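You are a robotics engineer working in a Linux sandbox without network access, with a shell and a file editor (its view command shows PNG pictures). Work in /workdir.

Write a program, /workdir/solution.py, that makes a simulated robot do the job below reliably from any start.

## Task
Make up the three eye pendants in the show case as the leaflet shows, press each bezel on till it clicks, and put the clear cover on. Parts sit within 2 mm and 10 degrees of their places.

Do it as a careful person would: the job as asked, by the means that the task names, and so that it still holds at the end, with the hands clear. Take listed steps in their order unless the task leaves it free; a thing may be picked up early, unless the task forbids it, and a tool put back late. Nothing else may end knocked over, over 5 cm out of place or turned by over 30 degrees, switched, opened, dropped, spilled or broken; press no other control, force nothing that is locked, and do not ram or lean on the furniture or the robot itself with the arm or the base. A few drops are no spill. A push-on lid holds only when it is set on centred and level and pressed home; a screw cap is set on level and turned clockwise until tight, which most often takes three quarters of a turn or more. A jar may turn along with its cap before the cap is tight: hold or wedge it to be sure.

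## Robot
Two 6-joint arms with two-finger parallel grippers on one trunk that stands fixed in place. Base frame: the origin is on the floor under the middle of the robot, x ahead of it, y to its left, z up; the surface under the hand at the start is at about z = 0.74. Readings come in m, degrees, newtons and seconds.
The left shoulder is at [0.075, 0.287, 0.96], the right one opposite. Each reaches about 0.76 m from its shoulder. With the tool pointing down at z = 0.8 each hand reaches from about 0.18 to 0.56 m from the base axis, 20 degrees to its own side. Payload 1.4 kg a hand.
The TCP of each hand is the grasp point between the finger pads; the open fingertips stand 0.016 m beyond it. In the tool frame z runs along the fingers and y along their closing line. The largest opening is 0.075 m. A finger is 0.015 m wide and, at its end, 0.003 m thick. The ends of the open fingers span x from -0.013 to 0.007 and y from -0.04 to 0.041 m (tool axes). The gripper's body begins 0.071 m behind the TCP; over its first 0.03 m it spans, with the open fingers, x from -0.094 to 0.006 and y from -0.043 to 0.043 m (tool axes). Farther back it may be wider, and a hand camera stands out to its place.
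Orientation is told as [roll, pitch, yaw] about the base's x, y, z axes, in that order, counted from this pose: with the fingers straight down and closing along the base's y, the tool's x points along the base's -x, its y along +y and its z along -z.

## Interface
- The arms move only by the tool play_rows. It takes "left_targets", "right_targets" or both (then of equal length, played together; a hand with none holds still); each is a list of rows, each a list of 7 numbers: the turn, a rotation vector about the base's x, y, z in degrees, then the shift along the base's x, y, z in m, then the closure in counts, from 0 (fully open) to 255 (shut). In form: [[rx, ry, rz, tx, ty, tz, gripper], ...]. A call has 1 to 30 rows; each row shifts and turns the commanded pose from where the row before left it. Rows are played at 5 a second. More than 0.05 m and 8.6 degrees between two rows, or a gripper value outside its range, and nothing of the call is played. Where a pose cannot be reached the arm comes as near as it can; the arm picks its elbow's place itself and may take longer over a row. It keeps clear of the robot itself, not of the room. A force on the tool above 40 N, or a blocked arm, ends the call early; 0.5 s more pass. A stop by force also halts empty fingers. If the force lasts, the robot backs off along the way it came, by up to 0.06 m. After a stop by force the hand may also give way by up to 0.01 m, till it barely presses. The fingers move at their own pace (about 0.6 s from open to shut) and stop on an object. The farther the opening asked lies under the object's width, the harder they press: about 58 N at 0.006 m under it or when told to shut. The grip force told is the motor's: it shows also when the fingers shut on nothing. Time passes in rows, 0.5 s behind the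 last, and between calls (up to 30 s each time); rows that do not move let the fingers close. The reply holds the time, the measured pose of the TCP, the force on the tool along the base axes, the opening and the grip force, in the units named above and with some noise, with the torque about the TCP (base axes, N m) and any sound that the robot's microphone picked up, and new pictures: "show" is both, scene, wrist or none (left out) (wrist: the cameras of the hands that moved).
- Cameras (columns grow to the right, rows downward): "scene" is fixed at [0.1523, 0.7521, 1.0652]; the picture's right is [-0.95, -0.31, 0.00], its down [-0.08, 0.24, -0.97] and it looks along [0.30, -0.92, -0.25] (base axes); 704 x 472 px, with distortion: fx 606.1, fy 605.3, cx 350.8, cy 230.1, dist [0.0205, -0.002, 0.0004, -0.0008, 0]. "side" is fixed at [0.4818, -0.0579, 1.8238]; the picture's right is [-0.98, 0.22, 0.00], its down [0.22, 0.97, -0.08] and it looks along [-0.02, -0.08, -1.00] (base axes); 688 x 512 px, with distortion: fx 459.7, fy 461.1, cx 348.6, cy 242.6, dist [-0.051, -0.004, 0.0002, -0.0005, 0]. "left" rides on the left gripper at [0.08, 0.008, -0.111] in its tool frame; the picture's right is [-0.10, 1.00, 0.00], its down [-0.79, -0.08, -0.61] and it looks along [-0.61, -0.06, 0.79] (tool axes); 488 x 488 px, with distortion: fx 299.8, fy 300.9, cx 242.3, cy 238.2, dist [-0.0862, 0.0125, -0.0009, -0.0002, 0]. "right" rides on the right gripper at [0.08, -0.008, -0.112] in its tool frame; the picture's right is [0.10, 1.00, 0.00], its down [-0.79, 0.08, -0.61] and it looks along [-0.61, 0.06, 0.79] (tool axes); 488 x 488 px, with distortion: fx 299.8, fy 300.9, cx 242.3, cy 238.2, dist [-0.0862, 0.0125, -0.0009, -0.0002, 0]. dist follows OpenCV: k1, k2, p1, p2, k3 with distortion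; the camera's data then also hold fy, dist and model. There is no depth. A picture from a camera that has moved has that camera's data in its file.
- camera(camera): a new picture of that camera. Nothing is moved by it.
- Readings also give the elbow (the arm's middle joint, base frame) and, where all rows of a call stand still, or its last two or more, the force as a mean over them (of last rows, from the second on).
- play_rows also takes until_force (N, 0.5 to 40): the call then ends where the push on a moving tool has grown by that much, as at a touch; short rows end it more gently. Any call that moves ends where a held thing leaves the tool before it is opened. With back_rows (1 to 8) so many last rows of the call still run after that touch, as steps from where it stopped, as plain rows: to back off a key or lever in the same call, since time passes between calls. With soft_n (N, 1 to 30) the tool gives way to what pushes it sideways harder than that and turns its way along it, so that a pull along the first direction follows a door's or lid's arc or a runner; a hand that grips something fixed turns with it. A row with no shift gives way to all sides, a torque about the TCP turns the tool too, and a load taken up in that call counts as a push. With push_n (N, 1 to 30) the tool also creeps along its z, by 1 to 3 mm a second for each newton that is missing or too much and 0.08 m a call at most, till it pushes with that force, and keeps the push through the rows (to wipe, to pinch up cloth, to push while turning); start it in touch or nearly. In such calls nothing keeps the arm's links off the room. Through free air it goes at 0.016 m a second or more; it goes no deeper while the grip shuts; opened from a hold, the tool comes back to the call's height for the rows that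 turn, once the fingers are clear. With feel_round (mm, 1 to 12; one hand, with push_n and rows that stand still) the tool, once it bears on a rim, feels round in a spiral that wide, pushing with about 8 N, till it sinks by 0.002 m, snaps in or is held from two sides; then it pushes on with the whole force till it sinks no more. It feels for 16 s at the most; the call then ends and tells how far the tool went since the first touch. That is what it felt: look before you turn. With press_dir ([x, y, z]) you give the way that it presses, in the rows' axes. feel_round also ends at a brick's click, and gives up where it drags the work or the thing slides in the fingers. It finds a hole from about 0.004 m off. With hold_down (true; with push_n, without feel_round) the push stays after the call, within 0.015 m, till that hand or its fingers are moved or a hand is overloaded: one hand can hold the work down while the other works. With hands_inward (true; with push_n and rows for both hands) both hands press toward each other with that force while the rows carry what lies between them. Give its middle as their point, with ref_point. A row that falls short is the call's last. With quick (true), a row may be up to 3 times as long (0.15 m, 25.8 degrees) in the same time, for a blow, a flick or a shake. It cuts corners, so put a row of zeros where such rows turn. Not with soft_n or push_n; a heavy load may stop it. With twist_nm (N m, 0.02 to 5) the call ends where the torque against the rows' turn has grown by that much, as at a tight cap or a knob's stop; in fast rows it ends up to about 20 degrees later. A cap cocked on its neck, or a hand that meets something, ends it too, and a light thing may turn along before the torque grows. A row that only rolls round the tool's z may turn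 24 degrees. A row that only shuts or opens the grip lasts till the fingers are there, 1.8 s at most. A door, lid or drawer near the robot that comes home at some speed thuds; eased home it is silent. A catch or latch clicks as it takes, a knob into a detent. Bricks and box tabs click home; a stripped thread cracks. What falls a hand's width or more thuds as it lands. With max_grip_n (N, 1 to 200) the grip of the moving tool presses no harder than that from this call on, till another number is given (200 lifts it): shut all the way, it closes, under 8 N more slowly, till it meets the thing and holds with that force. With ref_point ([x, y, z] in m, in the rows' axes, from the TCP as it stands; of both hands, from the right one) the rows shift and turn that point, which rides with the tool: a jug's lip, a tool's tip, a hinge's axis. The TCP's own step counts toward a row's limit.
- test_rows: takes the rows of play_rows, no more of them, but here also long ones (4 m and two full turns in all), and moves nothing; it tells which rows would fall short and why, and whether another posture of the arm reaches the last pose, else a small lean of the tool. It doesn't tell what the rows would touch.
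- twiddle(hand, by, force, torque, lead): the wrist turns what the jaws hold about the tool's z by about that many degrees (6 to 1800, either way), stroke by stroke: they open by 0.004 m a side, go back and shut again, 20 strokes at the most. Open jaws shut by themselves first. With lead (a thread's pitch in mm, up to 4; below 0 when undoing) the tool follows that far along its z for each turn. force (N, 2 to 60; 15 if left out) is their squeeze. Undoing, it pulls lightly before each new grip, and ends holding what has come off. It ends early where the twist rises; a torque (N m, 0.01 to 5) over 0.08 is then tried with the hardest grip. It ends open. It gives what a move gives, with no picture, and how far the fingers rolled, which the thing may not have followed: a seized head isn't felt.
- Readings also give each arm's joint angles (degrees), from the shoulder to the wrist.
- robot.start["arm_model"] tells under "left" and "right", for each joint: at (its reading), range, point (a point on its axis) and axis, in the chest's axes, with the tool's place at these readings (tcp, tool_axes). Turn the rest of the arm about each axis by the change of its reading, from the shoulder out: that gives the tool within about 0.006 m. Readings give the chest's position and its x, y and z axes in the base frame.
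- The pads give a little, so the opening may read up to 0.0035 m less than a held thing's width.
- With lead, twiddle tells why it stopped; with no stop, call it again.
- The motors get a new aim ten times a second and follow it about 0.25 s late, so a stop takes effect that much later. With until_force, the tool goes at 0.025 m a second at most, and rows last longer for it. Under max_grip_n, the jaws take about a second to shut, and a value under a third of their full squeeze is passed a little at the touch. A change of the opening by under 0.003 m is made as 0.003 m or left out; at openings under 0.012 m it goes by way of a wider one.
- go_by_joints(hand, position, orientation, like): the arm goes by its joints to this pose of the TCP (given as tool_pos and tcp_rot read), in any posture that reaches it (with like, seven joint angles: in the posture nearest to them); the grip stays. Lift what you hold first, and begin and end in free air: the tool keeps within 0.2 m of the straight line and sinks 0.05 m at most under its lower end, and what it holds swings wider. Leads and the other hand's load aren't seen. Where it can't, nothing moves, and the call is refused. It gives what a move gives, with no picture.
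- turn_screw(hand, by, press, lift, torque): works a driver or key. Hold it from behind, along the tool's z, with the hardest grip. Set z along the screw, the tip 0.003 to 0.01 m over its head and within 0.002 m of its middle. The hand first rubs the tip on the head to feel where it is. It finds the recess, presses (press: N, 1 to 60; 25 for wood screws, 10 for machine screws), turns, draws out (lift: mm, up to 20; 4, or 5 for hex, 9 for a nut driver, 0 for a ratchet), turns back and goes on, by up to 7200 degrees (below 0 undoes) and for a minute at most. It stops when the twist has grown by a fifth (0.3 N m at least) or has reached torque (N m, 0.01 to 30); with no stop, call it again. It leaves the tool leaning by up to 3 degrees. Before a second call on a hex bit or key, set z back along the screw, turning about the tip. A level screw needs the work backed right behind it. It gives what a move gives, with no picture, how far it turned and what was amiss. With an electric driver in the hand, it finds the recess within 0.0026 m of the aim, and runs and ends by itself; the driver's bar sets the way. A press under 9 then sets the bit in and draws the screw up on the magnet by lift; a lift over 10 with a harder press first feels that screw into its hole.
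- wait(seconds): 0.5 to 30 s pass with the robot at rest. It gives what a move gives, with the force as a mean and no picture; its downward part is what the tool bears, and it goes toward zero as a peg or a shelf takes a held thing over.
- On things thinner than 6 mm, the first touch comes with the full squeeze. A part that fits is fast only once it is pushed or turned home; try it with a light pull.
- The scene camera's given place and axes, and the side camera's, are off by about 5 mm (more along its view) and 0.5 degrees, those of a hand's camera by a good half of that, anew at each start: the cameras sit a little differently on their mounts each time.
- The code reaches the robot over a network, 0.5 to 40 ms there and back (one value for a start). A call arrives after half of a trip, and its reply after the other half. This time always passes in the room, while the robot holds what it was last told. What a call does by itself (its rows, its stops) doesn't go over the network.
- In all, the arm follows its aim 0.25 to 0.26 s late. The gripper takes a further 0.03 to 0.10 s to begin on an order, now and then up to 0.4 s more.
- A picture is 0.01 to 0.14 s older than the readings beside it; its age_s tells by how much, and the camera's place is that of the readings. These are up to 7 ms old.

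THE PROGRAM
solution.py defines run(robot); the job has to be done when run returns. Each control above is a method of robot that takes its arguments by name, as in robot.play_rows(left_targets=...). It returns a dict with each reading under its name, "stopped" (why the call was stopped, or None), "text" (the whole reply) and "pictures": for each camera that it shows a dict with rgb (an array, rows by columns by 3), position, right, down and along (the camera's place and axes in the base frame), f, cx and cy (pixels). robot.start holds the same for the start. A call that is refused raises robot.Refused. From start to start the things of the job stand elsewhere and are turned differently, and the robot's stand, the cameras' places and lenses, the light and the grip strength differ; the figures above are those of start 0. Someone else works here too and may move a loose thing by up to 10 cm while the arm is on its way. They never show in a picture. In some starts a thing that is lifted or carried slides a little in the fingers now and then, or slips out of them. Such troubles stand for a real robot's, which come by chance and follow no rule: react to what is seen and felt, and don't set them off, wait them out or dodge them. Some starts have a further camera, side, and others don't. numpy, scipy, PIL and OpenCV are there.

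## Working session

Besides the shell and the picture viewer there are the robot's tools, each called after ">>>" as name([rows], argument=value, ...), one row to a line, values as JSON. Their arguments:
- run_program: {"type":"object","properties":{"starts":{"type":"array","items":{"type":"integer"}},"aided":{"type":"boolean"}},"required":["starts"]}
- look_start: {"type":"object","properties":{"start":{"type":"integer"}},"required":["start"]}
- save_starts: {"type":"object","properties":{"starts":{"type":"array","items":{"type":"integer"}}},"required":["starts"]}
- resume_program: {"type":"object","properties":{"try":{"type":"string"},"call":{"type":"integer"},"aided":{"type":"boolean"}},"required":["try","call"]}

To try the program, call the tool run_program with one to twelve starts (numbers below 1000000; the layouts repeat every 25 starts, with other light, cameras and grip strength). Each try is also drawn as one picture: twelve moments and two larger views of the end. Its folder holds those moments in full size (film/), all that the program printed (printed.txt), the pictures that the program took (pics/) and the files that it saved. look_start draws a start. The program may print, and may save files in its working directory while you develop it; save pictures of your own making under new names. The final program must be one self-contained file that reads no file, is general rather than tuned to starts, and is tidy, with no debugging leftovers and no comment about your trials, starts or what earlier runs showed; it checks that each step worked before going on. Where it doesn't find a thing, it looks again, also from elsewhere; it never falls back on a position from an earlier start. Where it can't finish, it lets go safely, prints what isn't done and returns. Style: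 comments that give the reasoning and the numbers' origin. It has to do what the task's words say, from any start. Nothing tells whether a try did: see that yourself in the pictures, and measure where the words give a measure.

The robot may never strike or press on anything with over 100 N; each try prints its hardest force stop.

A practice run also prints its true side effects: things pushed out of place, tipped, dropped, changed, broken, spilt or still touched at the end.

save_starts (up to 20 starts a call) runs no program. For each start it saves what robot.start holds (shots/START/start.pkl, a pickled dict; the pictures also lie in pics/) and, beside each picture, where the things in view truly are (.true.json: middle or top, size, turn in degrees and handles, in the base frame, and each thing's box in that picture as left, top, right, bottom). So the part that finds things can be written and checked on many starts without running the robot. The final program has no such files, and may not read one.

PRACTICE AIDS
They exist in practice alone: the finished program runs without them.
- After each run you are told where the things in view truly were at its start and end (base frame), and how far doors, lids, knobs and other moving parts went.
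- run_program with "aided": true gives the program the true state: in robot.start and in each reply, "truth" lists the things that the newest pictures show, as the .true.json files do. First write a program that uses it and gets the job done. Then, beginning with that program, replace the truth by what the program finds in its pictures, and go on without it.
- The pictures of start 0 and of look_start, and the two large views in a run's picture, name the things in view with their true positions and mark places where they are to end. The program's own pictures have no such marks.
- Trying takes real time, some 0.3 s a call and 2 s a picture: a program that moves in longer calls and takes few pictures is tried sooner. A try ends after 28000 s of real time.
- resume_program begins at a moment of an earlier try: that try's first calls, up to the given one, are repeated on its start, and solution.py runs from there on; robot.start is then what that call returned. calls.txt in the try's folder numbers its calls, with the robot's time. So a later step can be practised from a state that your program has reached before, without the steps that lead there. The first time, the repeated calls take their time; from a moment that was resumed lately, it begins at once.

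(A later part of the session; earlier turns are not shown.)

```bash
cd /workdir && cat src/f_plan.py
```

```text
# ---------------------------------------------------------------- planning a move

YAWS, LEANS = np.arange(0, 360, 10) * DEG, np.arange(5, 56, 5) * DEG
# Places where a part may be put down between two moves: both arms reach the middle ones.
SPOTS = np.array([(x, y, TABLE) for x in np.arange(0.30, 0.57, 0.0375) for y in np.arange(-0.44, 0.45, 0.04)])


def grip_pose(yaw, lean, point):
    """Tool pose with the fingertips level with this point, and the pads' middles just above it."""
    axes = hand_axes(yaw, lean)
    ahead = 4.3 * MM * np.maximum(np.cos(2 * np.asarray(lean)), 0)[..., None] * level(yaw)
    return frame(axes, point - ahead - axes @ TIP)


def postures(rig, arm, poses):
    """Joint readings for a stack of tool poses, and which of them the arm can take."""
    exact = solve_joints(arm.side, poses)
    q = exact - rig.error(arm, arm.q)
    camera, wrist = [poses[..., 0, :3] @ point + poses[..., 0, 3] for point in ([0.09, 0, -0.111], -LINKS[5])]
    least, greatest = span(poses)
    # The limits for the camera, the wrist and the elbow are where test_rows finds the trunk too near.
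    return q, (in_range(q) & (exact[..., 2] > LOWEST[2]) & (least > arm.lane[0]) & (greatest < arm.lane[1])
               & (camera > 0.198) & (wrist > 0.205) & (q[..., 2] < 156 * DEG))


def wall_foot(view):
    """How clearly the view shows the foot of a wall on the right, and its y.

    It is a dark line with the bluer table on the robot's side.
    """
    step, size, middle = 2 * MM, 200, -0.57
    pixels = view.from_above(frame(origin=(0.45, middle, TABLE)), (size, size), step)
    colour, shown = np.log(np.maximum(view.sample(pixels), 0.01)), view.shows(pixels)
    light, blueness, shown = colour.mean(-1), colour[..., 2] - colour[..., 0], shown[:, :-12] & shown[:, 12:]
    line = np.minimum(light[:, :-12], light[:, 12:]) - light[:, 6:-6] + blueness[:, 12:] - blueness[:, :-12]
    line = np.ma.median(np.ma.masked_where(~shown, line), 0).filled(0) * (shown.sum(0) > 30)
    return line.max(), middle + (line.argmax() + 6 - size // 2) * step


def view_posture(rig, arm, point, swing=0, lean=0, clearance=0.08):
    """A posture that shows the point clear of the fingers, from close by and about this swing and lean."""
    swings, leans, distances = [grid.ravel() for grid in np.meshgrid(
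        np.arange(-60, 61, 10) * DEG, np.arange(-15, 51, 5) * DEG, np.arange(0.16, 0.5, 0.02))]
    axes = hand_axes(heading(point - SHOULDER * [1, arm.side, 1]) + swings, leans)
    # 16 degrees off the tool's z is half way between the fingertips and the picture's edge.
    in_tool = rig.mount(arm)[:3, 3] + np.outer(distances, turn(Y, -16 * DEG) @ Z)
    poses = frame(axes, point - np.einsum("nij,nj->ni", axes, in_tool))
    q, able = postures(rig, arm, poses)
    able &= poses[:, 2, 3] > TABLE + TIP[2] + clearance
    cost = (((swings - swing) / (20 * DEG)) ** 2 + ((leans - lean) / (10 * DEG)) ** 2 + 40 * distances
            + (np.maximum(0, 46 - q[:, 2] / DEG) / 6) ** 2)
    if not able.any():
        raise Trouble(f"the {arm.name} camera cannot get a look there")
    return np.clip(rig.joints(arm, poses[np.argmin(np.where(able, cost, np.inf))]), LOWEST, HIGHEST)


class Planner:
    """Chooses grips by what the arms reach and what stands on the table."""
    STEP, SHAPE, PLANE = 3 * MM, (280, 520), frame(origin=(0.5, 0, TABLE + 3 * MM))

    def __init__(self, rig, arms, parts):
        self.rig, self.arms, self.parts = rig, arms, parts
        self.bare = np.zeros(self.SHAPE, bool)      # where bare table has been seen
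        self.failures = []                          # (arm, point, yaw, lean) of grips that went wrong
        self.heights = self.clutter = None

    def cells(self, points):
        at = np.round((points[..., :2] - self.PLANE[:2, 3]) / self.STEP).astype(int) + np.array(self.SHAPE) // 2
        return np.clip(at, 0, np.array(self.SHAPE) - 1)

    def patch(self, points):
        """The cells under the hull of these points."""
        hull = cv2.convexHull(np.int32(self.cells(points)[:, ::-1]))
        return cv2.fillConvexPoly(np.zeros(self.SHAPE, np.uint8), hull, 1) > 0

    def see(self, view, round_part=None):
        """Add the bare table that a view shows. Round the given part it overrules earlier views."""
        pixels = view.from_above(self.PLANE, self.SHAPE, self.STEP)
        if round_part:
            self.bare &= ~(self.patch(round_part.pose[:3, 3] + 0.06 * level(ROUND)) & view.shows(pixels))
        self.bare |= view.share(pixels, view.has["table"]) > 0.6

    def draw(self, handled):
        """Map the heights of everything but the handled part and what lies beneath it in its seat."""
        self.clutter = cv2.morphologyEx(np.uint8(~self.bare), cv2.MORPH_OPEN, np.ones((2, 2))) > 0
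        margin, case = 3 * MM, self.rig.case
        things = [carry(case, box_corners(BASE_HALF + margin, 0, BASE_TOP - MM)),
                  carry(case, box_corners(PAD_HALF + margin, 0, PAD_TOP))]
        for part in self.parts:
            pose = case @ part.home if part.seated else part.pose
            if pose is None or part.seated and (part.home[0, 3] == handled.home[0, 3] or handled.kind == "cover"):
                continue
            if part is handled:
                self.clutter &= ~self.patch(carry(pose, part.shape(6 * MM)))
                if part.kind == "back":
                    self.clutter &= ~self.patch(carry(pose, LUG + 9 * MM * level(ROUND)))
                if part.kind == "cover":
                    self.clutter &= ~self.patch(carry(pose, box_corners(COVER_HALF, 0, 0)))
                continue
            things.append(carry(pose, part.shape(margin)))
            if part.kind == "cover":
                things.append(carry(pose, box_corners(COVER_HALF + 2 * margin, 0, COVER_TOP)))
        # What is not known is at least as high as the drying board.
        self.heights = self.clutter * 8 * MM
        for points in things:
            self.heights = np.maximum(self.heights, self.patch(points) * (points[:, 2].max() - TABLE))

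    def costs(self, arm, points, opening):
        """For each point, yaw and lean, the cost of setting the fingertips there; infinite if it can't be."""
        yaws, leans = np.meshgrid(YAWS, LEANS, indexing="ij")
        points = np.reshape(points, (-1, 1, 1, 3))
        poses = grip_pose(yaws, leans, points)
        q, able = postures(self.rig, arm, poses)
        elbow, pitch, tilt, roll = np.moveaxis(q[..., 2:], -1, 0) / DEG
        # A stretched elbow and a leaning hand are less exact; the limits leave room to correct.
        cost = ((np.maximum(0, 65 - elbow) / 20) ** 2 + (np.maximum(0, 48 - elbow) / 5) ** 2
                + (leans / (30 * DEG)) ** 2 + (roll / 80) ** 2 + (tilt / 30) ** 2)
        able &= (np.abs(roll) < 100) & (pitch < 76)
        outline = hand_outline(opening)
        hand = np.einsum("nij,pj->npi", poses[able][:, :3, :3], outline) + poses[able][:, None, :3, 3]
        rows, columns = np.moveaxis(self.cells(hand), -1, 0)
        above = hand[..., 2] - TABLE - 0.04 * norm(outline - TIP * [1, 0, 1], axis=1) * (outline[:, 2] < 0.01)
        depth = np.maximum(self.heights[rows, columns] - above - 0.1 * MM, 0) / MM
        fingers = outline[:, 0] < 0.01
        # A fingertip that lands on something does no harm and is noticed; the camera must touch nothing.
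        # Unknown things may be as high as the clay horns, 40 mm.
        cost[able] += (np.minimum(3 * depth.max(1), 9) + 4 * (depth > 0).sum(1) ** 0.5
                       + np.where(depth[:, ~fingers].any(1), np.inf, 0)
                       + 3 * (self.clutter[rows, columns] & (above < 0.045))[:, ~fingers].any(1))
        for other, point, yaw, lean in self.failures:
            if other is arm:
                near = norm(points[..., :2] - point[:2], axis=-1) < 0.025
                cost += 6 * near * np.exp(-(wrap(yaws - yaw) / (30 * DEG)) ** 2 - ((leans - lean) / (20 * DEG)) ** 2)
        return np.where(able, cost, np.inf)

    def touch(self, part, point, opening, busy, own=0):
        """The best (arm, yaw, lean) to touch a part in the case. Changing from the busy arm costs a little."""
        self.draw(part)
        costs = np.array([self.costs(arm, point, opening)[0] + own + 0.7 * (arm is not busy) for arm in self.arms])
        arm, yaw, lean = np.unravel_index(costs.argmin(), costs.shape)
        if not np.isfinite(costs.min()):
            raise Trouble(f"no arm reaches the {part.name} in the case")
        return self.arms[arm], YAWS[yaw], LEANS[lean]

    def grip_costs(self, part, facing):
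        """What the part itself adds, for each yaw and lean, while its x has this heading."""
        cost = np.zeros((len(YAWS), len(LEANS)))
        if part.kind == "back":         # a finger must not meet the lug
            cost[np.abs(np.sin(YAWS - facing)) < np.sin(42 * DEG)] = np.inf
        if part.kind == "eye":          # a finger that leans much gets less of the low rim
            cost += np.maximum(0, LEANS / DEG - 30) / 5
        return cost

    def room(self, part):
        """For each spot and heading of the part, whether the table is free there."""
        footprint = (square(0.1, 0.01) * (*(COVER_HALF + 0.012) / 0.1, 0) if part.kind == "cover"
                     else np.vstack([level(ROUND) * radius for radius in (0.008, 0.018, 0.028, 0.038)]))
        rows, columns = np.moveaxis(self.cells(SPOTS[:, None, None] + footprint @ turn(Z, YAWS).mT), -1, 0)
        return ~self.heights[rows, columns].any(-1) & (SPOTS[:, 1:2] > self.arms[1].lane[0] + 0.1)

    def move(self, part, seat):
        """The next move that takes the part toward this seat, or just to a free spot if seat is None.

        It gives (arm, yaw at the pick, lean, yaw at the end, spot or None for the seat), or None if no
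        hand can take the part. The hand keeps its lean, so that the part stays level, and turns about
        the upright. Where one move doesn't do, the first leaves the part where a second will.
        """
        self.draw(part)
        count, opening, facing = len(YAWS), part.opening, heading(part.pose[:3, 0])
        ahead = (np.arange(count)[:, None] + np.arange(count)) % count      # [turn, yaw] -> yaw after it
        own = self.grip_costs(part, facing)
        if part.perched:        # close along the line that it is tilted about
            own += (30 * (level(YAWS + np.pi / 2) @ part.pose[:3, 2]) ** 2 * 4)[:, None]
        height = max(part.grip_point[2] + 2 * MM, TABLE) if part.perched else TABLE + part.grip_height
        picks = [self.costs(arm, (*part.grip_point[:2], height), opening)[0] + own for arm in self.arms]
        turns, total = np.zeros(count), np.full(1, np.inf)
        if seat is not None:
            period = {"back": 2 * np.pi, "cover": np.pi}.get(part.kind, 10 * DEG)
            turns[np.abs(wrap(YAWS - heading(seat[:3, 0]) + facing, period)) > 5.01 * DEG] = np.inf
            ends = [self.costs(arm, carry(seat, part.grip_height * Z), opening - 4 * MM)[0] for arm in self.arms]
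            if part.kind == "cover":        # a camera that skims the cover's top cannot tell its heading
                ends = [end + np.maximum(0, LEANS / DEG - 30) / 2 for end in ends]
            total = np.array([pick + end[ahead] + turns[:, None, None] for pick, end in zip(picks, ends)])
            if part.perched or part.vague:
                total[:] = np.inf
        best = total.min()
        if best > 7:
            room = np.roll(self.room(part), -round(facing / YAWS[1]), 1)      # [spot, turn]
            spots, room = SPOTS[room.any(1)], room[room.any(1)]
            stops = [self.costs(arm, spots + part.grip_height * Z, opening) for arm in self.arms]
            later = np.zeros(room.shape)
            if seat is not None:
                for first in range(count):
                    rest = np.nonzero(np.isfinite(np.roll(turns, -first)))[0]
                    end = [end[ahead[rest]].min(0) + self.grip_costs(part, facing + YAWS[first]) for end in ends]
                    later[:, first] = np.min([(stop + e).min((1, 2)) for stop, e in zip(stops, end)], 0)
            # Where no second move would do, a third may; it has most choice from the table's middle.
            later = np.minimum(later, 40 + 30 * norm(spots[:, :2] - (0.4, 0), axis=1)[:, None])
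            later += np.where(room, 3 + 3 * norm(spots - part.pose[:3, 3], axis=1)[:, None], np.inf)
            staged = np.array([np.float32(pick) + np.float32(stop)[:, ahead] + np.float32(later)[..., None, None]
                               for pick, stop in zip(picks, stops)])
            if staged.size and staged.min() < best:
                arm, spot, change, yaw, lean = np.unravel_index(staged.argmin(), staged.shape)
                dbg("   plan", best, "staged", staged.min(), "pick", picks[arm][yaw, lean], "later", later[spot, change])  #DBG
                return self.arms[arm], YAWS[yaw], LEANS[lean], YAWS[ahead[change, yaw]], spots[spot]
        if not np.isfinite(best):
            return None
        arm, change, yaw, lean = np.unravel_index(total.argmin(), total.shape)
        dbg("   plan", best, "pick", picks[arm][yaw, lean])  #DBG
        return self.arms[arm], YAWS[yaw], LEANS[lean], YAWS[ahead[change, yaw]], None

    def refuge(self, arm, part, lean, facing):
        """The best (yaw, lean, spot) to put down a part held at this lean. facing is its heading for a yaw of 0."""
        self.draw(part)
        room = np.roll(self.room(part), -round(facing / YAWS[1]), 1)
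        costs = (self.costs(arm, SPOTS + part.grip_height * Z, part.opening) + ((LEANS - lean) / (2 * DEG)) ** 2
                 + np.where(room, 10 * norm(SPOTS - self.rig.tool(arm)[:3, 3], axis=1)[:, None], np.inf)[..., None])
        if not np.isfinite(costs.min()):
            raise Trouble(f"there is no free spot for the {part.name}")
        spot, yaw, lean = np.unravel_index(costs.argmin(), costs.shape)
        return YAWS[yaw], LEANS[lean], SPOTS[spot]

    def stretch(self, part):
        """For a part beyond every grip: (arm, tool pose, pull) to draw it nearer with the shut fingers.

        Rolled on its side the hand can lean much farther before its camera meets the table.
        """
        self.draw(part)
        arm = min(self.arms, key=lambda arm: norm(part.pose[:3, 3] - SHOULDER * [1, arm.side, 1]))
        out = heading(part.pose[:3, 3] - SHOULDER * [1, arm.side, 1])
        pulls = -0.075 * level(out + np.array([0, 20, -20, 40, -40]) * DEG)
        track = part.shape(4 * MM) + part.pose[:3, 3]
        pull = min(pulls, key=lambda pull: (self.heights[self.patch(np.vstack([track, track + pull]))] > 0).sum() // 20)
        swings, leans, rolls = [grid.ravel() * DEG for grid in np.meshgrid(
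            np.arange(-20, 21, 10), np.arange(20, 66, 2.5), np.arange(-90, 91, 15))]
        axes = hand_axes(out + swings, leans) @ turn(Z, rolls)
        top = part.pose[:3, 3] + (COVER_TOP if part.kind == "cover" else 6 * MM) * Z
        # On a bezel or an eye the tips hook in a little beyond the middle; on the cover they stay short of the knob.
        poses = frame(axes, top + level(out) * (-0.02 if part.kind == "cover" else 3 * MM) - axes @ (TIP[2] * Z))
        outline = np.vstack([hand_outline(0), box_corners((0.05, 0.043), -0.101, -0.071) - 0.044 * X])
        outline = outline[outline[:, 2] < -0.015]
        clearance = np.inf
        for share in (0, 0.5, 1):
            hand = np.einsum("nij,pj->npi", axes, outline) + poses[:, None, :3, 3] + share * pull
            rows, columns = np.moveaxis(self.cells(hand), -1, 0)
            clearance = np.minimum(clearance, (hand[..., 2] - TABLE - self.heights[rows, columns]).min(1))
        q, able = postures(self.rig, arm, poses)
        merit = np.minimum(clearance, 0.02) / MM + np.minimum(q[:, 2] / DEG, 45) - np.abs(rolls) / DEG / 30
        merit[~able | (clearance < 3 * MM)] = -np.inf
        if not np.isfinite(merit.max()):
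            raise Trouble(f"the {part.name} is out of reach")
        dbg("   stretch", *(np.array([swings, leans, rolls])[:, merit.argmax()] / DEG), clearance[merit.argmax()] * 1e3, q[merit.argmax()] / DEG)  #DBG
        return arm, poses[merit.argmax()], pull
```

```bash
cd /workdir && sed -n 1,340p src/g_job.py
```

```text
# ---------------------------------------------------------------- the job

# The leaflet: with the rings' gaps away from the reader, from left to right.
LEAFLET = {"back": ("gold", "silver", "black"), "eye": ("green", "blue", "orange"),
           "bezel": ("gold", "silver", "black")}
# Height of a held part's underside when it, or the fingers beside it, come to rest over its place.
LANDING = {"back": RING_TOP, "eye": 34.5 * MM, "bezel": 33 * MM, "cover": PAD_TOP}
# How far off a part may land: well within what was seen to slip into place once it is let go.
LEEWAY = {"back": 1.3 * MM, "eye": 1.0 * MM, "bezel": 1.8 * MM, "cover": 1.5 * MM}
# Postures (bearing, reach, height, lean, swing) from which one hand camera sees its half of the table.
# The last two look sideways along the table's near edge.
SWEEP = [(2, 0.30, 0.97, 0, 0), (2, 0.46, 0.96, 12, 0), (2, 0.54, 0.94, 28, 0), (26, 0.54, 0.94, 28, 0),
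         (30, 0.46, 0.96, 12, 0), (34, 0.31, 0.97, -8, 0), (20, 0.28, 0.94, 0, 70), (20, 0.28, 0.94, 0, -100)]


# Places to look at for a thing that is missing; a picture takes in some 0.15 m round each.
LOOKOUTS = np.array([(x, y, TABLE) for x in (0.3, 0.45, 0.6) for y in np.arange(-0.5, 0.5, 0.16)])


def lifted(pose, height):
    return frame(origin=height * Z) @ pose


class Job:
    def __init__(self, robot):
        self.robot = robot
        self.arms = [Arm(robot, name) for name in ("left", "right")]
        self.rig = Rig(robot, self.arms)
        self.parts = [Part(kind, colour, seat) for kind, colours in LEAFLET.items()
                      for colour, seat in zip(colours, SEATS)] + [Part("cover", "gold")]
        self.planner = Planner(self.rig, self.arms, self.parts)
        self.arm = self.arms[0]     # the arm at work; the other is parked
        self.in_hand = None         # the part in its jaws
        self.held = None            # that part's pose in the tool's frame
        self.trying = None          # (arm, point, yaw, lean) of the grip under way
        self.searches = 0           # each one takes other viewpoints
        self.case_known = False
        self.snaps = 0              # how many had been heard when the last part was picked up

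    # -------- looking

    def use(self, arm):
        if self.arm is not arm:
            self.arm.park()
        self.arm = arm

    def look(self):
        view = View(self.rig, self.arm, self.robot.camera(camera=self.arm.name)["pictures"][self.arm.name])
        dbg(rig=self.rig.state.copy(), contents=list(self.rig.contents))  #DBG
        self.planner.see(view)
        return view

    def look_at(self, point, **options):
        self.arm.travel(view_posture(self.rig, self.arm, point, **options))
        return self.look()

    def nearest_arm(self, point):
        """The arm for a look at this point; the busy one, unless the other is much nearer."""
        return min(self.arms, key=lambda arm: max(0.45, norm((point - SHOULDER * [1, arm.side, 1])[:2]))
                   - 0.03 * (arm is self.arm))

    def sweep(self):
        """Pictures of the whole table, each time from somewhere else."""
        turn_by, views = (0, 14, 7)[self.searches % 3], []
        self.searches += 1
        for arm in sorted(self.arms, key=lambda arm: arm is not self.arm):
            self.use(arm)
            arm.grip(WIDEST)
            for bearing, reach, height, lean, swing in SWEEP:
                arm.travel(arm.posture((bearing + turn_by) * DEG, reach, height, lean * DEG, swing * DEG))
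                views.append(self.look())
        return views

    def find_case(self, views=None):
        for _ in range(3):
            found = spot_case(views or self.sweep())
            if found:
                self.rig.put_case(found[1].pose)
                learn_case(*found)
                self.case_known = True
                return
            views = None
        raise Lost("the show case is nowhere to be seen")

    def see_case(self, point=(0, 0, PAD_TOP), **options):
        """A close view of this point of the case, and the case's pose as that view has it."""
        for retry in range(4):
            if not self.case_known:
                self.find_case()
            place = carry(self.rig.case, point)
            view = self.look_at(place, **options)
            fit = follow_case(view)
            if fit and norm(carry(self.rig.case, point) - place) < 0.025:
                return view, view.pose @ fit.seen
            if not fit:
                self.case_known = bool(follow_case(self.look_at(place, clearance=0.17)))
                options["clearance"] = 0.1 + 0.02 * retry
        raise Trouble("the show case does not show clearly")

    def survey(self):
        """Learn the arms' errors from their fingertips and from the case, and find the parts."""
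        for arm in self.arms:
            arm.park()
        views = self.sweep()
        for arm in self.arms:
            find_fingertips(self.rig, arm, [view for view in views if view.arm is arm])
        self.find_case(views)
        for arm in (self.arm, *(arm for arm in self.arms if arm is not self.arm)):
            self.use(arm)
            # The first look is from high up, as the arm may be centimetres off till then.
            self.see_case(clearance=0.14)
            for swing in (-50 * DEG, 50 * DEG):
                self.see_case(swing=swing, lean=20 * DEG)
            self.see_case()
        # Where no wall shows, there is room at least as far as the right camera sees the table.
        clear, wall = max(wall_foot(view) for view in views if view.arm.side < 0)
        self.arms[1].lane[0] = (wall if clear > 0.3 else -0.6) + 0.012
        dbg(" wall", clear, wall)  #DBG
        # The first map was drawn with the errors still in it.
        self.planner.bare[:] = False
        for view in views:
            self.planner.see(view)
        self.identify(views)
        return True

    def identify(self, views):
        """Give each part its best sighting. One that falls on a better one of another part counts less."""
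        for part in self.parts:
            part.leads = [lead for view in views for lead in own_sightings(view, part)]
        found = [(score, part, pose) for part in self.parts for score, pose in part.leads]
        while found:
            score, part, part.pose = max(found, key=lambda entry: entry[0])
            dbg(" found", part.name, score, part.pose[:3, 3] * 1e3)  #DBG
            found = [(score * (0.6 if apart(pose, part.pose) < 0.025 else 1), other, pose)
                     for score, other, pose in found if other is not part]

    def locate(self, part):
        """Take a close look at a loose part. If it is not where it was, follow other leads and look round."""
        lookouts, refuted, last = None, [], self.rig.case if part.pose is None else part.pose
        for _ in range(3 * len(LOOKOUTS)):
            if part.pose is not None:
                refuted.append(part.pose)
                if self.look_closely(part):
                    return
                part.leads = [(score, pose) for score, pose in part.leads if apart(pose, refuted[-1]) > 0.025]
                continue
            # A place that a close look did not bear out needs a better sighting to get another.
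            score, pose = max(((score - 0.15 * sum(apart(pose, place) < 0.025 for place in refuted), pose)
                               for score, pose in part.leads), key=lambda lead: lead[0], default=(0, None))
            if score > 0.33:
                part.pose, part.perched = pose, False
                continue
            if lookouts is None:
                self.searches += 1
                lookouts = sorted((point for point in LOOKOUTS if point[1] > self.arms[1].lane[0] - 0.05),
                                  key=lambda point: -norm(point - last[:3, 3]))
            if not lookouts:
                break
            self.use(self.nearest_arm(lookouts[-1]))
            self.arm.grip(WIDEST)
            view = self.look_at(lookouts.pop(), swing=(35, -35, 0)[self.searches % 3] * DEG, clearance=0.12)
            part.leads += own_sightings(view, part)
        raise Lost(f"the {part.name} is nowhere to be seen")

    def look_closely(self, part):
        """True if the part is where it was thought to be. Else its pose is where it showed instead, or None."""
        place, in_case = part.grip_point, over_case(self.rig, part.pose)
        self.use(self.nearest_arm(place))
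        self.arm.grip(WIDEST)
        for swing in (0, 45 * DEG, -45 * DEG):
            view = self.look_at(place, swing=swing)
            seen = own_sightings(view, part)
            part.leads += seen
            if any(examine(view, part, pose) for _, pose in seen[:2]):
                self.planner.see(view, part)
                return norm((part.grip_point - place)[:2]) < 0.05
            if part.kind == "bezel" and in_case and follow_case(view):
                part.pose, part.perched = astray(view, part), True
                if part.pose is not None:
                    return True
        part.pose, part.perched = None, False
        return False

    # -------- handling

    def miss(self, goal, points, q=None):
        """How far these points of the tool are from where they are in the goal pose (base axes)."""
        return carry(self.rig.tool(self.arm, q), points) - carry(goal, points)

    def aim(self, goal, leeway, points=TIP[None], gap=9 * MM):
        """Stop where the shoulder joint alone will bring the tool down on the goal; gives the height left.

        Friction scatters the end of each move by 1 to 2 mm, so it is repeated till it comes out well:
        with the wrist alone where that will do, as each joint that moves adds to the scatter.
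        """
        arm = self.arm
        q = self.rig.joints(arm, goal)
        q[1] -= gap / arm.lever(q)
        arm.follow(np.linspace(arm.q, q, 5)[1:])
        how = "first"  #DBG
        for retry in range(7):
            height = self.miss(goal, points)[:, 2].mean()
            down = arm.q + np.eye(6)[1] * height / arm.lever(arm.q)
            off = self.miss(goal, points, down)
            dbg("    aim", retry, off[:, :2].ravel() * 1e3, height * 1e3, how)  #DBG
            if norm(off[:, :2], axis=1).max() < leeway * (1 + 0.1 * retry) or retry == 6:
                return height
            twist = twist_of(self.rig.tool(arm, down) @ inv(goal))[2]
            effect = jacobian(arm.side, down, points.mean(0))[2:, [1, 3, 4, 5]]
            shoulder, *wrist = np.linalg.lstsq(effect, -np.r_[twist, off.mean(0)], rcond=None)[0]
            if np.abs(wrist).max() < 1.2 * DEG and -4 * MM < height + shoulder * arm.lever(q) - gap < 7 * MM:
                # So small a turn would be lost in the friction, unless the joints take a run at it.
                near = arm.q + np.r_[0, 0, 0, wrist]
                arm.follow([near + share * np.array([0, 0, 0, -1.2, 1, 1]) * DEG for share in (1, 0.5, 0)], learn=0.35)
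                how = "wrist"  #DBG
            else:
                arm.follow([arm.raised(q, 0.012), arm.raised(q, 0.006), q], learn=0.35)
                how = "all"  #DBG

    def track(self, part, reach, landed=False):
        """Look again at a part below the hand, or between the fingers that have landed beside it."""
        view, pose = self.look(), part.pose if part.perched else upright(part.pose)
        above = self.arm.tip_height() - part.grip_point[2]
        if landed and abs(above) < 8 * MM:
            pose = along_sight(view, pose, pose[2, 3] + above, part.waist)
        fit = fit_part(view, part, pose, square(reach, 1.2 * MM), depth=10 * MM)
        dbg("   track", fit.share, fit.lug, (fit.pose - part.pose)[:3, 3] * 1e3, part=part.name, pose=fit.pose, stage="track")  #DBG
        if fit.share < (0.35 if part.perched else 0.5):
            raise Trouble(f"the {part.name} is not where it was")
        part.pose = fit.pose
        return view

    def straddle(self, part, yaw, lean):
        """Bring the open fingers down on either side of the part.

        Only a picture taken down there tells truly where the part is between them.
        """
        arm = self.arm
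        arm.grip(part.opening)
        arm.travel(self.rig.joints(arm, lifted(grip_pose(yaw, lean, part.grip_point), 0.04)))
        self.track(part, 0.02)
        for retry in range(4):
            if retry:
                arm.rise(0.018)
            gap = self.aim(grip_pose(yaw, lean, part.grip_point), 2 * MM, gap=14 * MM)
            if part.perched:
                arm.sink(gap + part.deeper)
            else:
                arm.land(gap)
            view = self.track(part, 0.009, not part.perched)
            if not part.perched and arm.tip_height() - part.grip_point[2] > 2.5 * MM:
                arm.land(7 * MM)        # a shoulder joint that sticks can pass for a touch
                view = self.track(part, 0.009, True)
            above = arm.tip_height() - part.grip_point[2]
            if not part.perched and abs(above) > 4.5 * MM and not retry:
                continue
            if not part.perched and abs(above) <= 4.5 * MM:
                # Fingertips and part stand on the same surface, which tells the part's distance.
                part.pose = along_sight(view, part.pose, part.pose[2, 3] + above, part.waist)
            off = turn(Z, -yaw) @ self.miss(grip_pose(yaw, lean, part.grip_point), TIP)
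            dbg("   straddle", off * 1e3, above * 1e3, (arm.tip_height() - TABLE) * 1e3, arm.force)  #DBG
            if above > (7 if part.perched else 4.5) * MM and retry:
                raise Trouble(f"a finger has landed on something beside the {part.name}")
            part.perched |= above < -4.5 * MM
            if (abs(off[0]) < (2.5 if part.kind == "eye" else 3.5) * MM and abs(off[1]) < 4 * MM
                    and -5 * MM - part.deeper < off[2] < (7 if retry else 4) * MM):
                return
        raise Trouble(f"the fingers do not come down round the {part.name}")

    def holds(self, part):
        """Whether the jaws are shut on this part. A tilted one may be caught short of its full width."""
        short = WIDTH[part.kind] - self.arm.opening
        return self.arm.closure == 255 and -1.5 * MM < short < (5.5 if part.perched else 1.5) * MM

    def pick(self, part, yaw, lean):
        arm, rig = self.arm, self.rig
        self.trying = arm, part.grip_point, yaw, lean
        self.straddle(part, yaw, lean)
        held = inv(rig.tool(arm)) @ part.pose
        if not part.perched:
            rig.touch(arm, TABLE + part.grip_height)
        arm.grip(0, 40 if part.kind == "cover" else 25)
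        dbg("   gripped", arm.opening * 1e3, arm.squeeze)  #DBG
        if not self.holds(part):
            if part.perched:        # too narrow: they slipped off its top; too wide: they met what it lies on
                part.deeper = np.clip(part.deeper + np.sign(WIDTH[part.kind] - arm.opening) * 3 * MM, -4 * MM, 8 * MM)
            raise Trouble(f"the jaws shut to {arm.opening / MM:.0f} mm, which is not the {part.name}")
        held[:3, 3] -= carry(held, part.waist * Z)[1] * Y       # the jaws centre it
        self.in_hand, self.held, part.leads = part, held, []
        self.snaps = sum(arm.snaps for arm in self.arms)
        arm.rise(0.04)
        if not part.perched:
            view, pose = self.look(), rig.tool(arm) @ held
            shifts = np.outer(np.arange(-2, 2.1, 0.5) * MM, pose[:3, :3].T @ level(yaw))
            fit = fit_part(view, part, pose, shifts, half=(8 if part.kind == "cover" else 15) * DEG)
            if part.kind != "cover":
                fit.pose = across_sight(view, pose, fit.pose, part.waist)
            dbg("   in hand", fit.share, fit.lug, twist_of(inv(pose) @ fit.pose) * np.repeat([1 / DEG, 1e3], 3), arm.opening * 1e3, part=part.name, pose=fit.pose, stage="held")  #DBG
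            if fit.share < 0.3:
                raise Trouble(f"the {part.name} does not lie level in the jaws")
            if fit.share > 0.5:
                self.held = inv(rig.tool(arm)) @ fit.pose
        if not self.holds(part):
            raise Trouble(f"the {part.name} has slipped")

    def holding_pose(self, yaw, lean, point):
        """The tool pose that has the held part's underside at this point."""
        axes = hand_axes(yaw, lean)
        return frame(axes, point - axes @ self.held[:3, 3])

    def carry_to(self, part, goal):
        """Travel there with the part in hand, or with empty fingers if it is None."""
        self.arm.travel(self.rig.joints(self.arm, goal), TABLE + 0.075 + (part.grip_height if part else 0))
        if part and not self.holds(part):
            raise Trouble(f"the {part.name} has slipped")

    def let_go(self, part):
        part.pose, self.in_hand = upright(self.rig.tool(self.arm) @ self.held), None
        self.arm.grip(2 * part.radius + 10 * MM)
        try:
            self.arm.rise(0.03)
        except Trouble:     # a part that drops as the jaws open is reported as a stop
            self.arm.rise(0.03)

    def put_down(self, part, yaw, lean, spot):
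        self.trying = self.arm, spot, yaw, lean
        goal = self.holding_pose(yaw, lean, spot)
        self.carry_to(part, lifted(goal, 0.03))
        self.arm.land(self.aim(goal, 5 * MM, gap=14 * MM))
        self.let_go(part)
        part.pose[2, 3], part.perched = TABLE, False

    def seat_pose(self, part, yaw, lean, case):
        """The tool pose, of about this yaw, that has the held part over its place in the case."""
        point = carry(case, (*part.home[:2, 3], LANDING[part.kind]))
        if part.kind in ("back", "cover"):
            facing = heading((self.holding_pose(yaw, lean, point) @ self.held)[:3, 0])
            yaw += wrap(heading(case[:3, 0]) - facing, np.pi if part.kind == "cover" else 2 * np.pi)
        goal = self.holding_pose(yaw, lean, point)
        if norm((self.rig.tool(self.arm, np.clip(self.rig.joints(self.arm, goal), LOWEST, HIGHEST)) - goal)[:3, 3]) > MM:
```

```bash
cd /workdir && sed -n 341,700p src/g_job.py; cat dev_log.py build.py
```

```text
            raise Trouble(f"the {part.name}'s place is out of reach with this grip")
        return goal

    def hover(self, goal_for, height, part=None):
        """Go to this height over a goal in the case, and give the goal as a picture from there has it.

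        goal_for gives the tool's pose for a pose of the case; part is the part in hand, if any.
        """
        arm, rig = self.arm, self.rig
        for _ in range(3):
            goal = goal_for(rig.case)
            self.carry_to(part, lifted(goal, height))
            view = self.look()
            if part:
                self.see_held(view, part)
            rig.loosen_case(MM, 0.3 * DEG)
            fit = follow_case(view)
            if not fit:
                self.case_known = False
                raise Trouble("the case is not where it was")
            before, goal = goal, goal_for(view.pose @ fit.seen)
            if norm((goal - before)[:3, 3]) < 0.015:
                return goal
        raise Trouble("the case does not stay in one place")

    def see_held(self, view, part):
        """Allow for a held part that has slid a little, and mask it in the view."""
        tool, edges = self.rig.tool(self.arm), part.plain_edges
        pose = tool @ self.held
        # One picture cannot tell a slide straight down from one along the fingers; half way suits both.
        slid, _ = search(view, edges, [pose], np.outer(np.arange(0, 8.1, 0.5) * MM, (tool[:3, 2] - Z) / 2 @ pose[:3, :3]))
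        fit = Fit(view, edges, slid, spread(DEG, 1e-3, 2 * MM, 2 * MM), (3, 2, 1.5))
        slide, beside = norm((slid - pose)[:3, 3]), norm((across_sight(view, slid, fit.pose, part.waist) - slid)[:3, 3])
        dbg("   still", fit.share, slide * 1e3, beside * 1e3, self.arm.opening * 1e3, part=part.name, pose=slid, stage="still")  #DBG
        if slide > 6 * MM or beside > 2.5 * MM or fit.share < 0.25:
            raise Trouble(f"the {part.name} has slid in the jaws")
        if slide > 1.7 * MM:
            self.held = inv(tool) @ slid
        shape = part.shape(9 * MM if part.kind == "back" else 0)
        view.hand |= view.covered([carry(inv(self.rig.mount(self.arm)) @ self.held, shape)], 2)

    def put_in(self, part, yaw, lean):
        """Set the held part down right over its place, and let it drop the last few millimetres."""
        arm, cover = self.arm, part.kind == "cover"
        self.trying = arm, carry(self.rig.case, part.home[:3, 3]), yaw, lean
        goal = self.hover(lambda case: self.seat_pose(part, yaw, lean, case), 0.04 if cover else 0.035, part)
        points = carry(self.held, np.outer([-1, 1], X) * COVER_HALF[0] * cover)
        # The cover's rim has to get past the pad's top; the other parts come to rest.
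        beyond, highest = (5 * MM, -2.7 * MM) if cover else (2 * MM, 3.5 * MM)
        for retry in range(4):
            if retry:
                arm.rise(0.016)
            gap = self.aim(goal, 0.7 * LEEWAY[part.kind], points, (14 if part.kind == "bezel" else 9) * MM)
            arm.sink(gap + beyond)
            if self.miss(goal, points)[:, 2].mean() > min(1.5 * MM, highest):
                arm.sink(4 * MM)
            off = self.miss(goal, points)
            dbg("   landed", off.ravel()[:6 if cover else 3] * 1e3, arm.force)  #DBG
            centred = norm(off[:, :2], axis=1).max() < LEEWAY[part.kind] * (1 + 0.2 * retry)
            if off[:, 2].mean() < highest and (centred or cover):
                if cover:
                    self.ease_down(lifted(goal, HOME["cover"] - LANDING["cover"]), points)
                self.let_go(part)
                return
        raise Trouble(f"the {part.name} does not come down in its place")

    def ease_down(self, goal, points):
        """The last bit of the cover's way. The shoulder alone would swing it against the pad."""
        q = self.rig.joints(self.arm, goal)
        for retry in range(4):
            self.arm.follow([self.arm.raised(q, 4 * MM), self.arm.raised(q, 2 * MM), q], learn=0)
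            off = self.miss(goal, points)
            dbg("   eased", off.ravel() * 1e3)  #DBG
            if norm(off[:, :2], axis=1).max() < (1.1 + 0.2 * retry) * MM:
                return
            q = self.arm.shifted(q, -0.5 * off.mean(0) * [1, 1, 0])

    def rest_on(self, part, point, opening, own=0):
        """Rest the fingertips on this point (in the case's frame) of a part in the case."""
        arm, yaw, lean = self.planner.touch(part, carry(self.rig.case, point), opening, self.arm, own)
        self.use(arm)
        self.trying = arm, carry(self.rig.case, point), yaw, lean
        arm.grip(opening)
        goal = self.hover(lambda case: grip_pose(yaw, lean, carry(case, point) + 2 * MM * level(yaw)), 0.035)
        arm.sink(self.aim(goal, 1.3 * MM, gap=12 * MM) + 4 * MM)
        dbg("   rests", self.miss(goal, TIP) * 1e3, arm.force, arm.name, yaw / DEG, lean / DEG)  #DBG

    def nudge(self, part, off):
        """A part that has caught on its seat's rim is slid toward the middle till it drops in."""
        way = -off / norm(off)
        # On an eye the fingertips bear on the dome's far side, where they cannot slip off ahead.
        beside = (off - way * (7 * MM if part.kind == "eye" else 0)) @ self.rig.case[:3, :3]
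        self.rest_on(part, carry(part.home, part.height * Z) + beside, 31 * MM if part.kind == "bezel" else 0)
        start = self.rig.tool(self.arm)
        for force in (1, 2, 3, 4):
            self.arm.push(force * way - 3 * Z, rows=2)
            dbg("   drag", force, self.miss(start, TIP) @ way * 1e3)  #DBG
            if self.miss(start, TIP) @ way > norm(off) + 3 * MM:
                break
        self.arm.push(0 * Z)
        self.arm.rise(0.03)

    def take_back(self, part, off):
        """Lift a part that lies badly out of the case, and put it on the table for a fresh start."""
        part.pose = frame(origin=off) @ self.rig.case @ part.home
        own = self.planner.grip_costs(part, heading(part.pose[:3, 0])) + (level(YAWS + np.pi / 2) @ off / MM)[:, None] ** 2
        # Beside a back the fingertips come to rest on the brass ring, and so do not grip it. Beside a
        # bezel they stop half way up its wall.
        height, opening = {"back": (RING_TOP, 46 * MM), "bezel": (RING_TOP + 8 * MM, part.opening),
                           "cover": (HOME["cover"] + COVER_TOP, part.opening)}[part.kind]
        self.rest_on(part, (*(inv(self.rig.case) @ part.pose)[:2, 3], height), opening, own)
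        self.arm.grip(0, 25)
        dbg("   took", self.arm.opening * 1e3)  #DBG
        # A back may be caught by its collar, which is 4 mm narrower.
        short = WIDTH[part.kind] - self.arm.opening
        if not -2.5 * MM < short < (5.5 if part.kind == "back" else 1.1) * MM:
            # Without its bezel a pendant is narrower: then the bezel has to be looked for.
            self.mark(part, part.kind != "bezel" or short < 0)
            raise Trouble(f"the jaws do not get hold of the {part.name} in the case")
        self.in_hand, self.held = part, inv(self.rig.tool(self.arm)) @ part.pose
        self.mark(part, False)
        self.arm.rise(0.04)
        self.set_aside(part)

    def set_aside(self, part):
        """Put the held part down on the nearest free spot."""
        tool, part.perched = self.rig.tool(self.arm), True
        yaw = heading(tool[:3, 1]) - np.pi / 2
        lean = np.arctan2(tool[:3, 2] @ level(yaw), -tool[2, 2])
        self.put_down(part, *self.planner.refuge(self.arm, part, lean, heading((tool @ self.held)[:3, 0]) - yaw))

    def draw_nearer(self, part):
        arm, goal, pull = self.planner.stretch(part)
        self.use(arm)
        arm.grip(0, 25)
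        before = part.pose
        arm.travel(self.rig.joints(arm, lifted(goal, 0.035)))
        self.track(part, 0.02)
        goal = frame(origin=(part.pose - before)[:3, 3]) @ goal
        arm.land(self.aim(goal, 3 * MM, gap=16 * MM))
        dbg("   hooked", self.miss(goal, TIP) * 1e3, arm.force)  #DBG
        # Aiming 6 mm under the touch makes the soft joints press with 2 to 3 N.
        arm.follow([arm.shifted(arm.q, pull * share - 6 * MM * Z) for share in np.linspace(0.1, 1, 10)], learn=0)
        part.pose = frame(origin=0.8 * pull) @ part.pose
        arm.rise(0.04)

    # -------- the steps; each gives True once its aim is reached, and else is called again

    def step_toward(self, part, seat):
        """One move of a part that has just been looked at. True if it was let go over its seat."""
        move = self.planner.move(part, seat)
        dbg(heights=np.uint8(self.planner.heights * 1e3), at=part.pose)  #DBG
        if move is None:
            self.draw_nearer(part)
            return False
        arm, yaw, lean, end_yaw, spot = move
        dbg("  move", part.name, arm.name, yaw / DEG, lean / DEG, end_yaw / DEG, spot, "perched" * bool(part.perched))  #DBG
        self.use(arm)
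        self.pick(part, yaw, lean)
        if spot is None:
            self.put_in(part, end_yaw, lean)
        else:
            self.put_down(part, end_yaw, lean, spot)
        return spot is None

    def lay_flat(self, part):
        """An eye that lies on something may hide or pin another part, so it is set aside first."""
        self.locate(part)
        if part.perched:
            self.step_toward(part, None)
            return False
        return True

    def fit_in(self, part):
        if not part.seated:
            if not self.case_known:
                self.see_case()
            self.locate(part)
            if part.misfit and part.kind in ("eye", "bezel") and not over_case(self.rig, part.pose):
                # The fault may lie with the part beneath, or have dislodged it.
                part.misfit = not self.fit_in(self.parts[self.parts.index(part) - len(SEATS)])
                return False
            if not self.step_toward(part, self.rig.case @ frame(origin=(*part.home[:2, 3], LANDING[part.kind]))):
                return False
            self.mark(part, True)
        return self.press(part) if part.kind == "bezel" else self.settle(part)

    def mark(self, part, seated):
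        part.seated, part.misfit, part.presses = seated, not seated, 0
        self.rig.contents = [carry(other.home, other.shape(2 * MM)) for other in self.parts if other.seated]

    def settle(self, part):
        """See that a part which was let go over its seat lies right. False if it has to be put in anew."""
        for retry in range(5):
            self.trying = None
            self.arm.grip(WIDEST)
            badness, off = off_home(part, [self.see_case(carry(part.home, part.height * Z), swing=swing * DEG, lean=10 * DEG)
                                           for swing in np.array([-50, 50]) + (0, 20, -20)[retry % 3]])
            dbg("  check", part.name, badness, None if off is None else off * 1e3, stage="check", part=part.name)  #DBG
            if badness < 1 + 0.1 * retry:
                return True
            if retry == 0 and (off is None or norm(off) < 1.5 * MM):
                continue        # a doubtful case gets a look from other sides first
            if off is None or retry == 4:
                break
            if part.kind == "cover" or part.kind != "eye" and (retry >= 2 or norm(off) < 1.5 * MM):
                self.take_back(part, off)
                return False
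            self.nudge(part, off)
        self.mark(part, False)
        part.pose = self.rig.case @ part.home
        return False

    def clicked(self):
        return sum(arm.snaps for arm in self.arms) > self.snaps

    def press(self, part):
        """Press on a bezel on both sides of the eye, harder and harder, till it clicks. False if it doesn't.

        One that is caught on the back's collar would tip off, so it is looked at before each press.
        """
        if self.clicked() or not self.settle(part):
            return self.clicked()
        if part.presses == 2:
            self.take_back(part, np.zeros(3))
            return False
        # 31 mm puts the fingertips on the bezel's flat top, clear of the dome.
        self.rest_on(part, carry(part.home, part.height * Z), 31 * MM)
        part.presses += 1
        if part.presses == 2:
            self.planner.failures.append(self.trying)
        self.trying = None
        for force in range(4, 29, 3):
            # A share away from the shoulder takes load off the wrist, whose motors are the softest.
            self.arm.push(force * ((0.3, 0.2)[part.presses - 1] * level(self.arm.q[0]) - Z), rows=2)
            if self.clicked():
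                break
        dbg("   press", force, self.arm.force)  #DBG
        self.arm.push(0 * Z)
        self.arm.rise(0.03)
        return self.clicked()

    def recover(self):
        """After a trouble: put down what is still held, and get the hand clear."""
        arm, part = self.arm, self.in_hand
        if self.trying:
            self.planner.failures.append(self.trying)
        arm.push(0 * Z)
        if part and arm.opening > part.radius:
            self.set_aside(part)
        elif part:
            self.let_go(part)
            part.pose[2, 3], part.perched = TABLE, False
        else:
            if arm.closure == 255 and arm.opening > 5 * MM:
                arm.grip(arm.opening + 8 * MM)
            arm.rise(0.03)

    def persist(self, step, *part):
        """Repeat a step till it is done, clearing up after each trouble."""
        patience, trouble = 16, None
        while patience > 0:
            try:
                if trouble:
                    self.recover()
                trouble = self.trying = None
                dbg(step.__name__, *[p.name for p in part])  #DBG
                if step(*part):
                    return
            except (Trouble, self.robot.Refused) as latest:
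                dbg("TROUBLE", str(latest)[:200])  #DBG
                trouble = latest
            patience -= 6 if isinstance(trouble, Lost) else 1
        raise Trouble(trouble or f"the {part[0].name} does not go into its place")

    def withdraw(self):
        """Leave the hands empty and clear of the work."""
        for step in (self.recover, self.recover, self.put_down_here, self.arm.park):
            try:
                if step == self.arm.park or self.in_hand:
                    step()
            except (Trouble, self.robot.Refused) as trouble:
                print(f"While clearing away, {trouble}.")

    def put_down_here(self):
        self.arm.land(self.arm.tip_height() - TABLE - self.in_hand.grip_height)
        self.let_go(self.in_hand)


def run(robot):
    job = Job(robot)
    undone = list(job.parts)
    try:
        job.persist(job.survey)
        for part in job.parts:
            if part.kind == "eye":
                job.persist(job.lay_flat, part)
        while undone:
            job.persist(job.fit_in, undone[0])
            undone.pop(0)
        print("The three pendants are made up and the cover is on.")
    except Trouble as trouble:
        print(f"Stopped, because {trouble}. Not in place: {', '.join(part.name for part in undone)}.")
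    job.withdraw()


# ---- development only
import pickle, time
NOTES = []
class Logged:
    def __init__(s, robot):
        s.robot, s.start, s.Refused, s.calls = robot, robot.start, robot.Refused, []
    def __getattr__(s, name):
        def call(**k):
            if len(s.calls) > 1200 or sum(1 for n in NOTES if n[1][:1] == ('TROUBLE',)) > 15: raise RuntimeError('dev cap')
            r = getattr(s.robot, name)(**k)
            s.calls.append((name, k, {**r, 'pictures': {c: {a: b for a, b in p.items() if a != 'rgb'} for c, p in r.get('pictures', {}).items()}}))
            return r
        return call
def dbg(*a, **k):
    NOTES.append((len(ROBOT.calls) if ROBOT else 0, a, k))
    if a:
        with np.printoptions(precision=2, suppress=True, linewidth=200):
            print(len(ROBOT.calls) if ROBOT else 0, *[round(float(x), 2) if isinstance(x, (float, np.floating)) else x for x in a], file=OUT, flush=True)
ROBOT = None
OUT = None
_run = run
def run(robot):
    global ROBOT, OUT
    ROBOT = Logged(robot); OUT = open('out.txt', 'w'); t = time.process_time()
    try: _run(ROBOT)
    except Exception:
        import traceback; dbg('CRASH', traceback.format_exc()); print('CRASH', traceback.format_exc()[-100:])
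    finally:
        dbg('cpu', time.process_time() - t)
        pickle.dump(dict(start={**robot.start, 'pictures': {c: {a: b for a, b in p.items() if a != 'rgb'} for c, p in robot.start['pictures'].items()}}, calls=ROBOT.calls, notes=NOTES), open('log.pkl', 'wb'))
"""python build.py [final | extra.py ...]"""
import glob,sys,re
text=''.join(open(f).read().rstrip('\n')+'\n\n\n' for f in sorted(glob.glob('/workdir/src/[a-z]_*.py')))
if sys.argv[1:]==['final']:
    text=''.join(l for l in text.splitlines(True) if not l.rstrip().endswith('#DBG')).rstrip('\n')+'\n'
else:
    text+=''.join(open(f).read()+'\n' for f in sys.argv[1:])+open('/workdir/dev_log.py').read()
compile(text,'solution.py','exec'); open('/workdir/solution.py','w').write(text)
```

```bash
cd /workdir && cat o.sh; for d in runs/028_*; do echo "$d: $(grep -c ' move ' $d/out.txt) moves; $(grep -c 'check' $d/out.txt) checks; drag $(grep -c 'drag 1' $d/out.txt); took $(grep -c 'took' $d/out.txt); $(tail -1 $d/out.txt)"; grep TROUBLE $d/out.txt | cut -c1-150; done
```

```text
#!/bin/bash
# o.sh dir [pattern] : condensed log
grep -E "${2:-TROUBLE|CRASH|  move|check|press |drag|cpu|stretch}" $1/out.txt | sed -E 's/ +/ /g; s/the commanded pose is now the measured one//' | cut -c1-${3:-150}
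runs/028_start109: 14 moves; 10 checks; drag 0; took 0; 439 cpu 30.25
151 TROUBLE the black back is not where it was
309 TROUBLE the silver bezel is not where it was
322 TROUBLE the silver bezel is not where it was
runs/028_start110: 12 moves; 11 checks; drag 1; took 0; 494 cpu 35.95
runs/028_start113: 12 moves; 10 checks; drag 0; took 0; 463 cpu 33.78
266 TROUBLE the orange eye does not come down in its place
runs/028_start116: 15 moves; 10 checks; drag 0; took 0; 482 cpu 35.72
runs/028_start117: 17 moves; 11 checks; drag 1; took 0; 575 cpu 37.13
77 TROUBLE the fingers do not come down round the green eye
314 TROUBLE the green eye does not come down in its place
runs/028_start120: 16 moves; 12 checks; drag 1; took 0; 540 cpu 36.36
71 TROUBLE the green eye is not where it was
126 TROUBLE a finger has landed on something beside the gold back
488 TROUBLE the left arm was stopped: stopped in row 5 (left hand): the held thing left the tool; the commanded pose is now the measured one
runs/028_start123: 18 moves; 11 checks; drag 1; took 0; 634 cpu 45.94
187 TROUBLE the silver back is not where it was
209 TROUBLE a finger has landed on something beside the silver back
221 TROUBLE the silver back is not where it was
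240 TROUBLE the jaws shut to 7 mm, which is not the silver back
452 TROUBLE the gold bezel is not where it was
runs/028_start124: 14 moves; 10 checks; drag 0; took 0; 466 cpu 33.41
70 TROUBLE the gold back is not where it was
135 TROUBLE the right arm was stopped: stopped in row 4 (right hand): the held thing left the tool; the commanded pose is now the measured one
```

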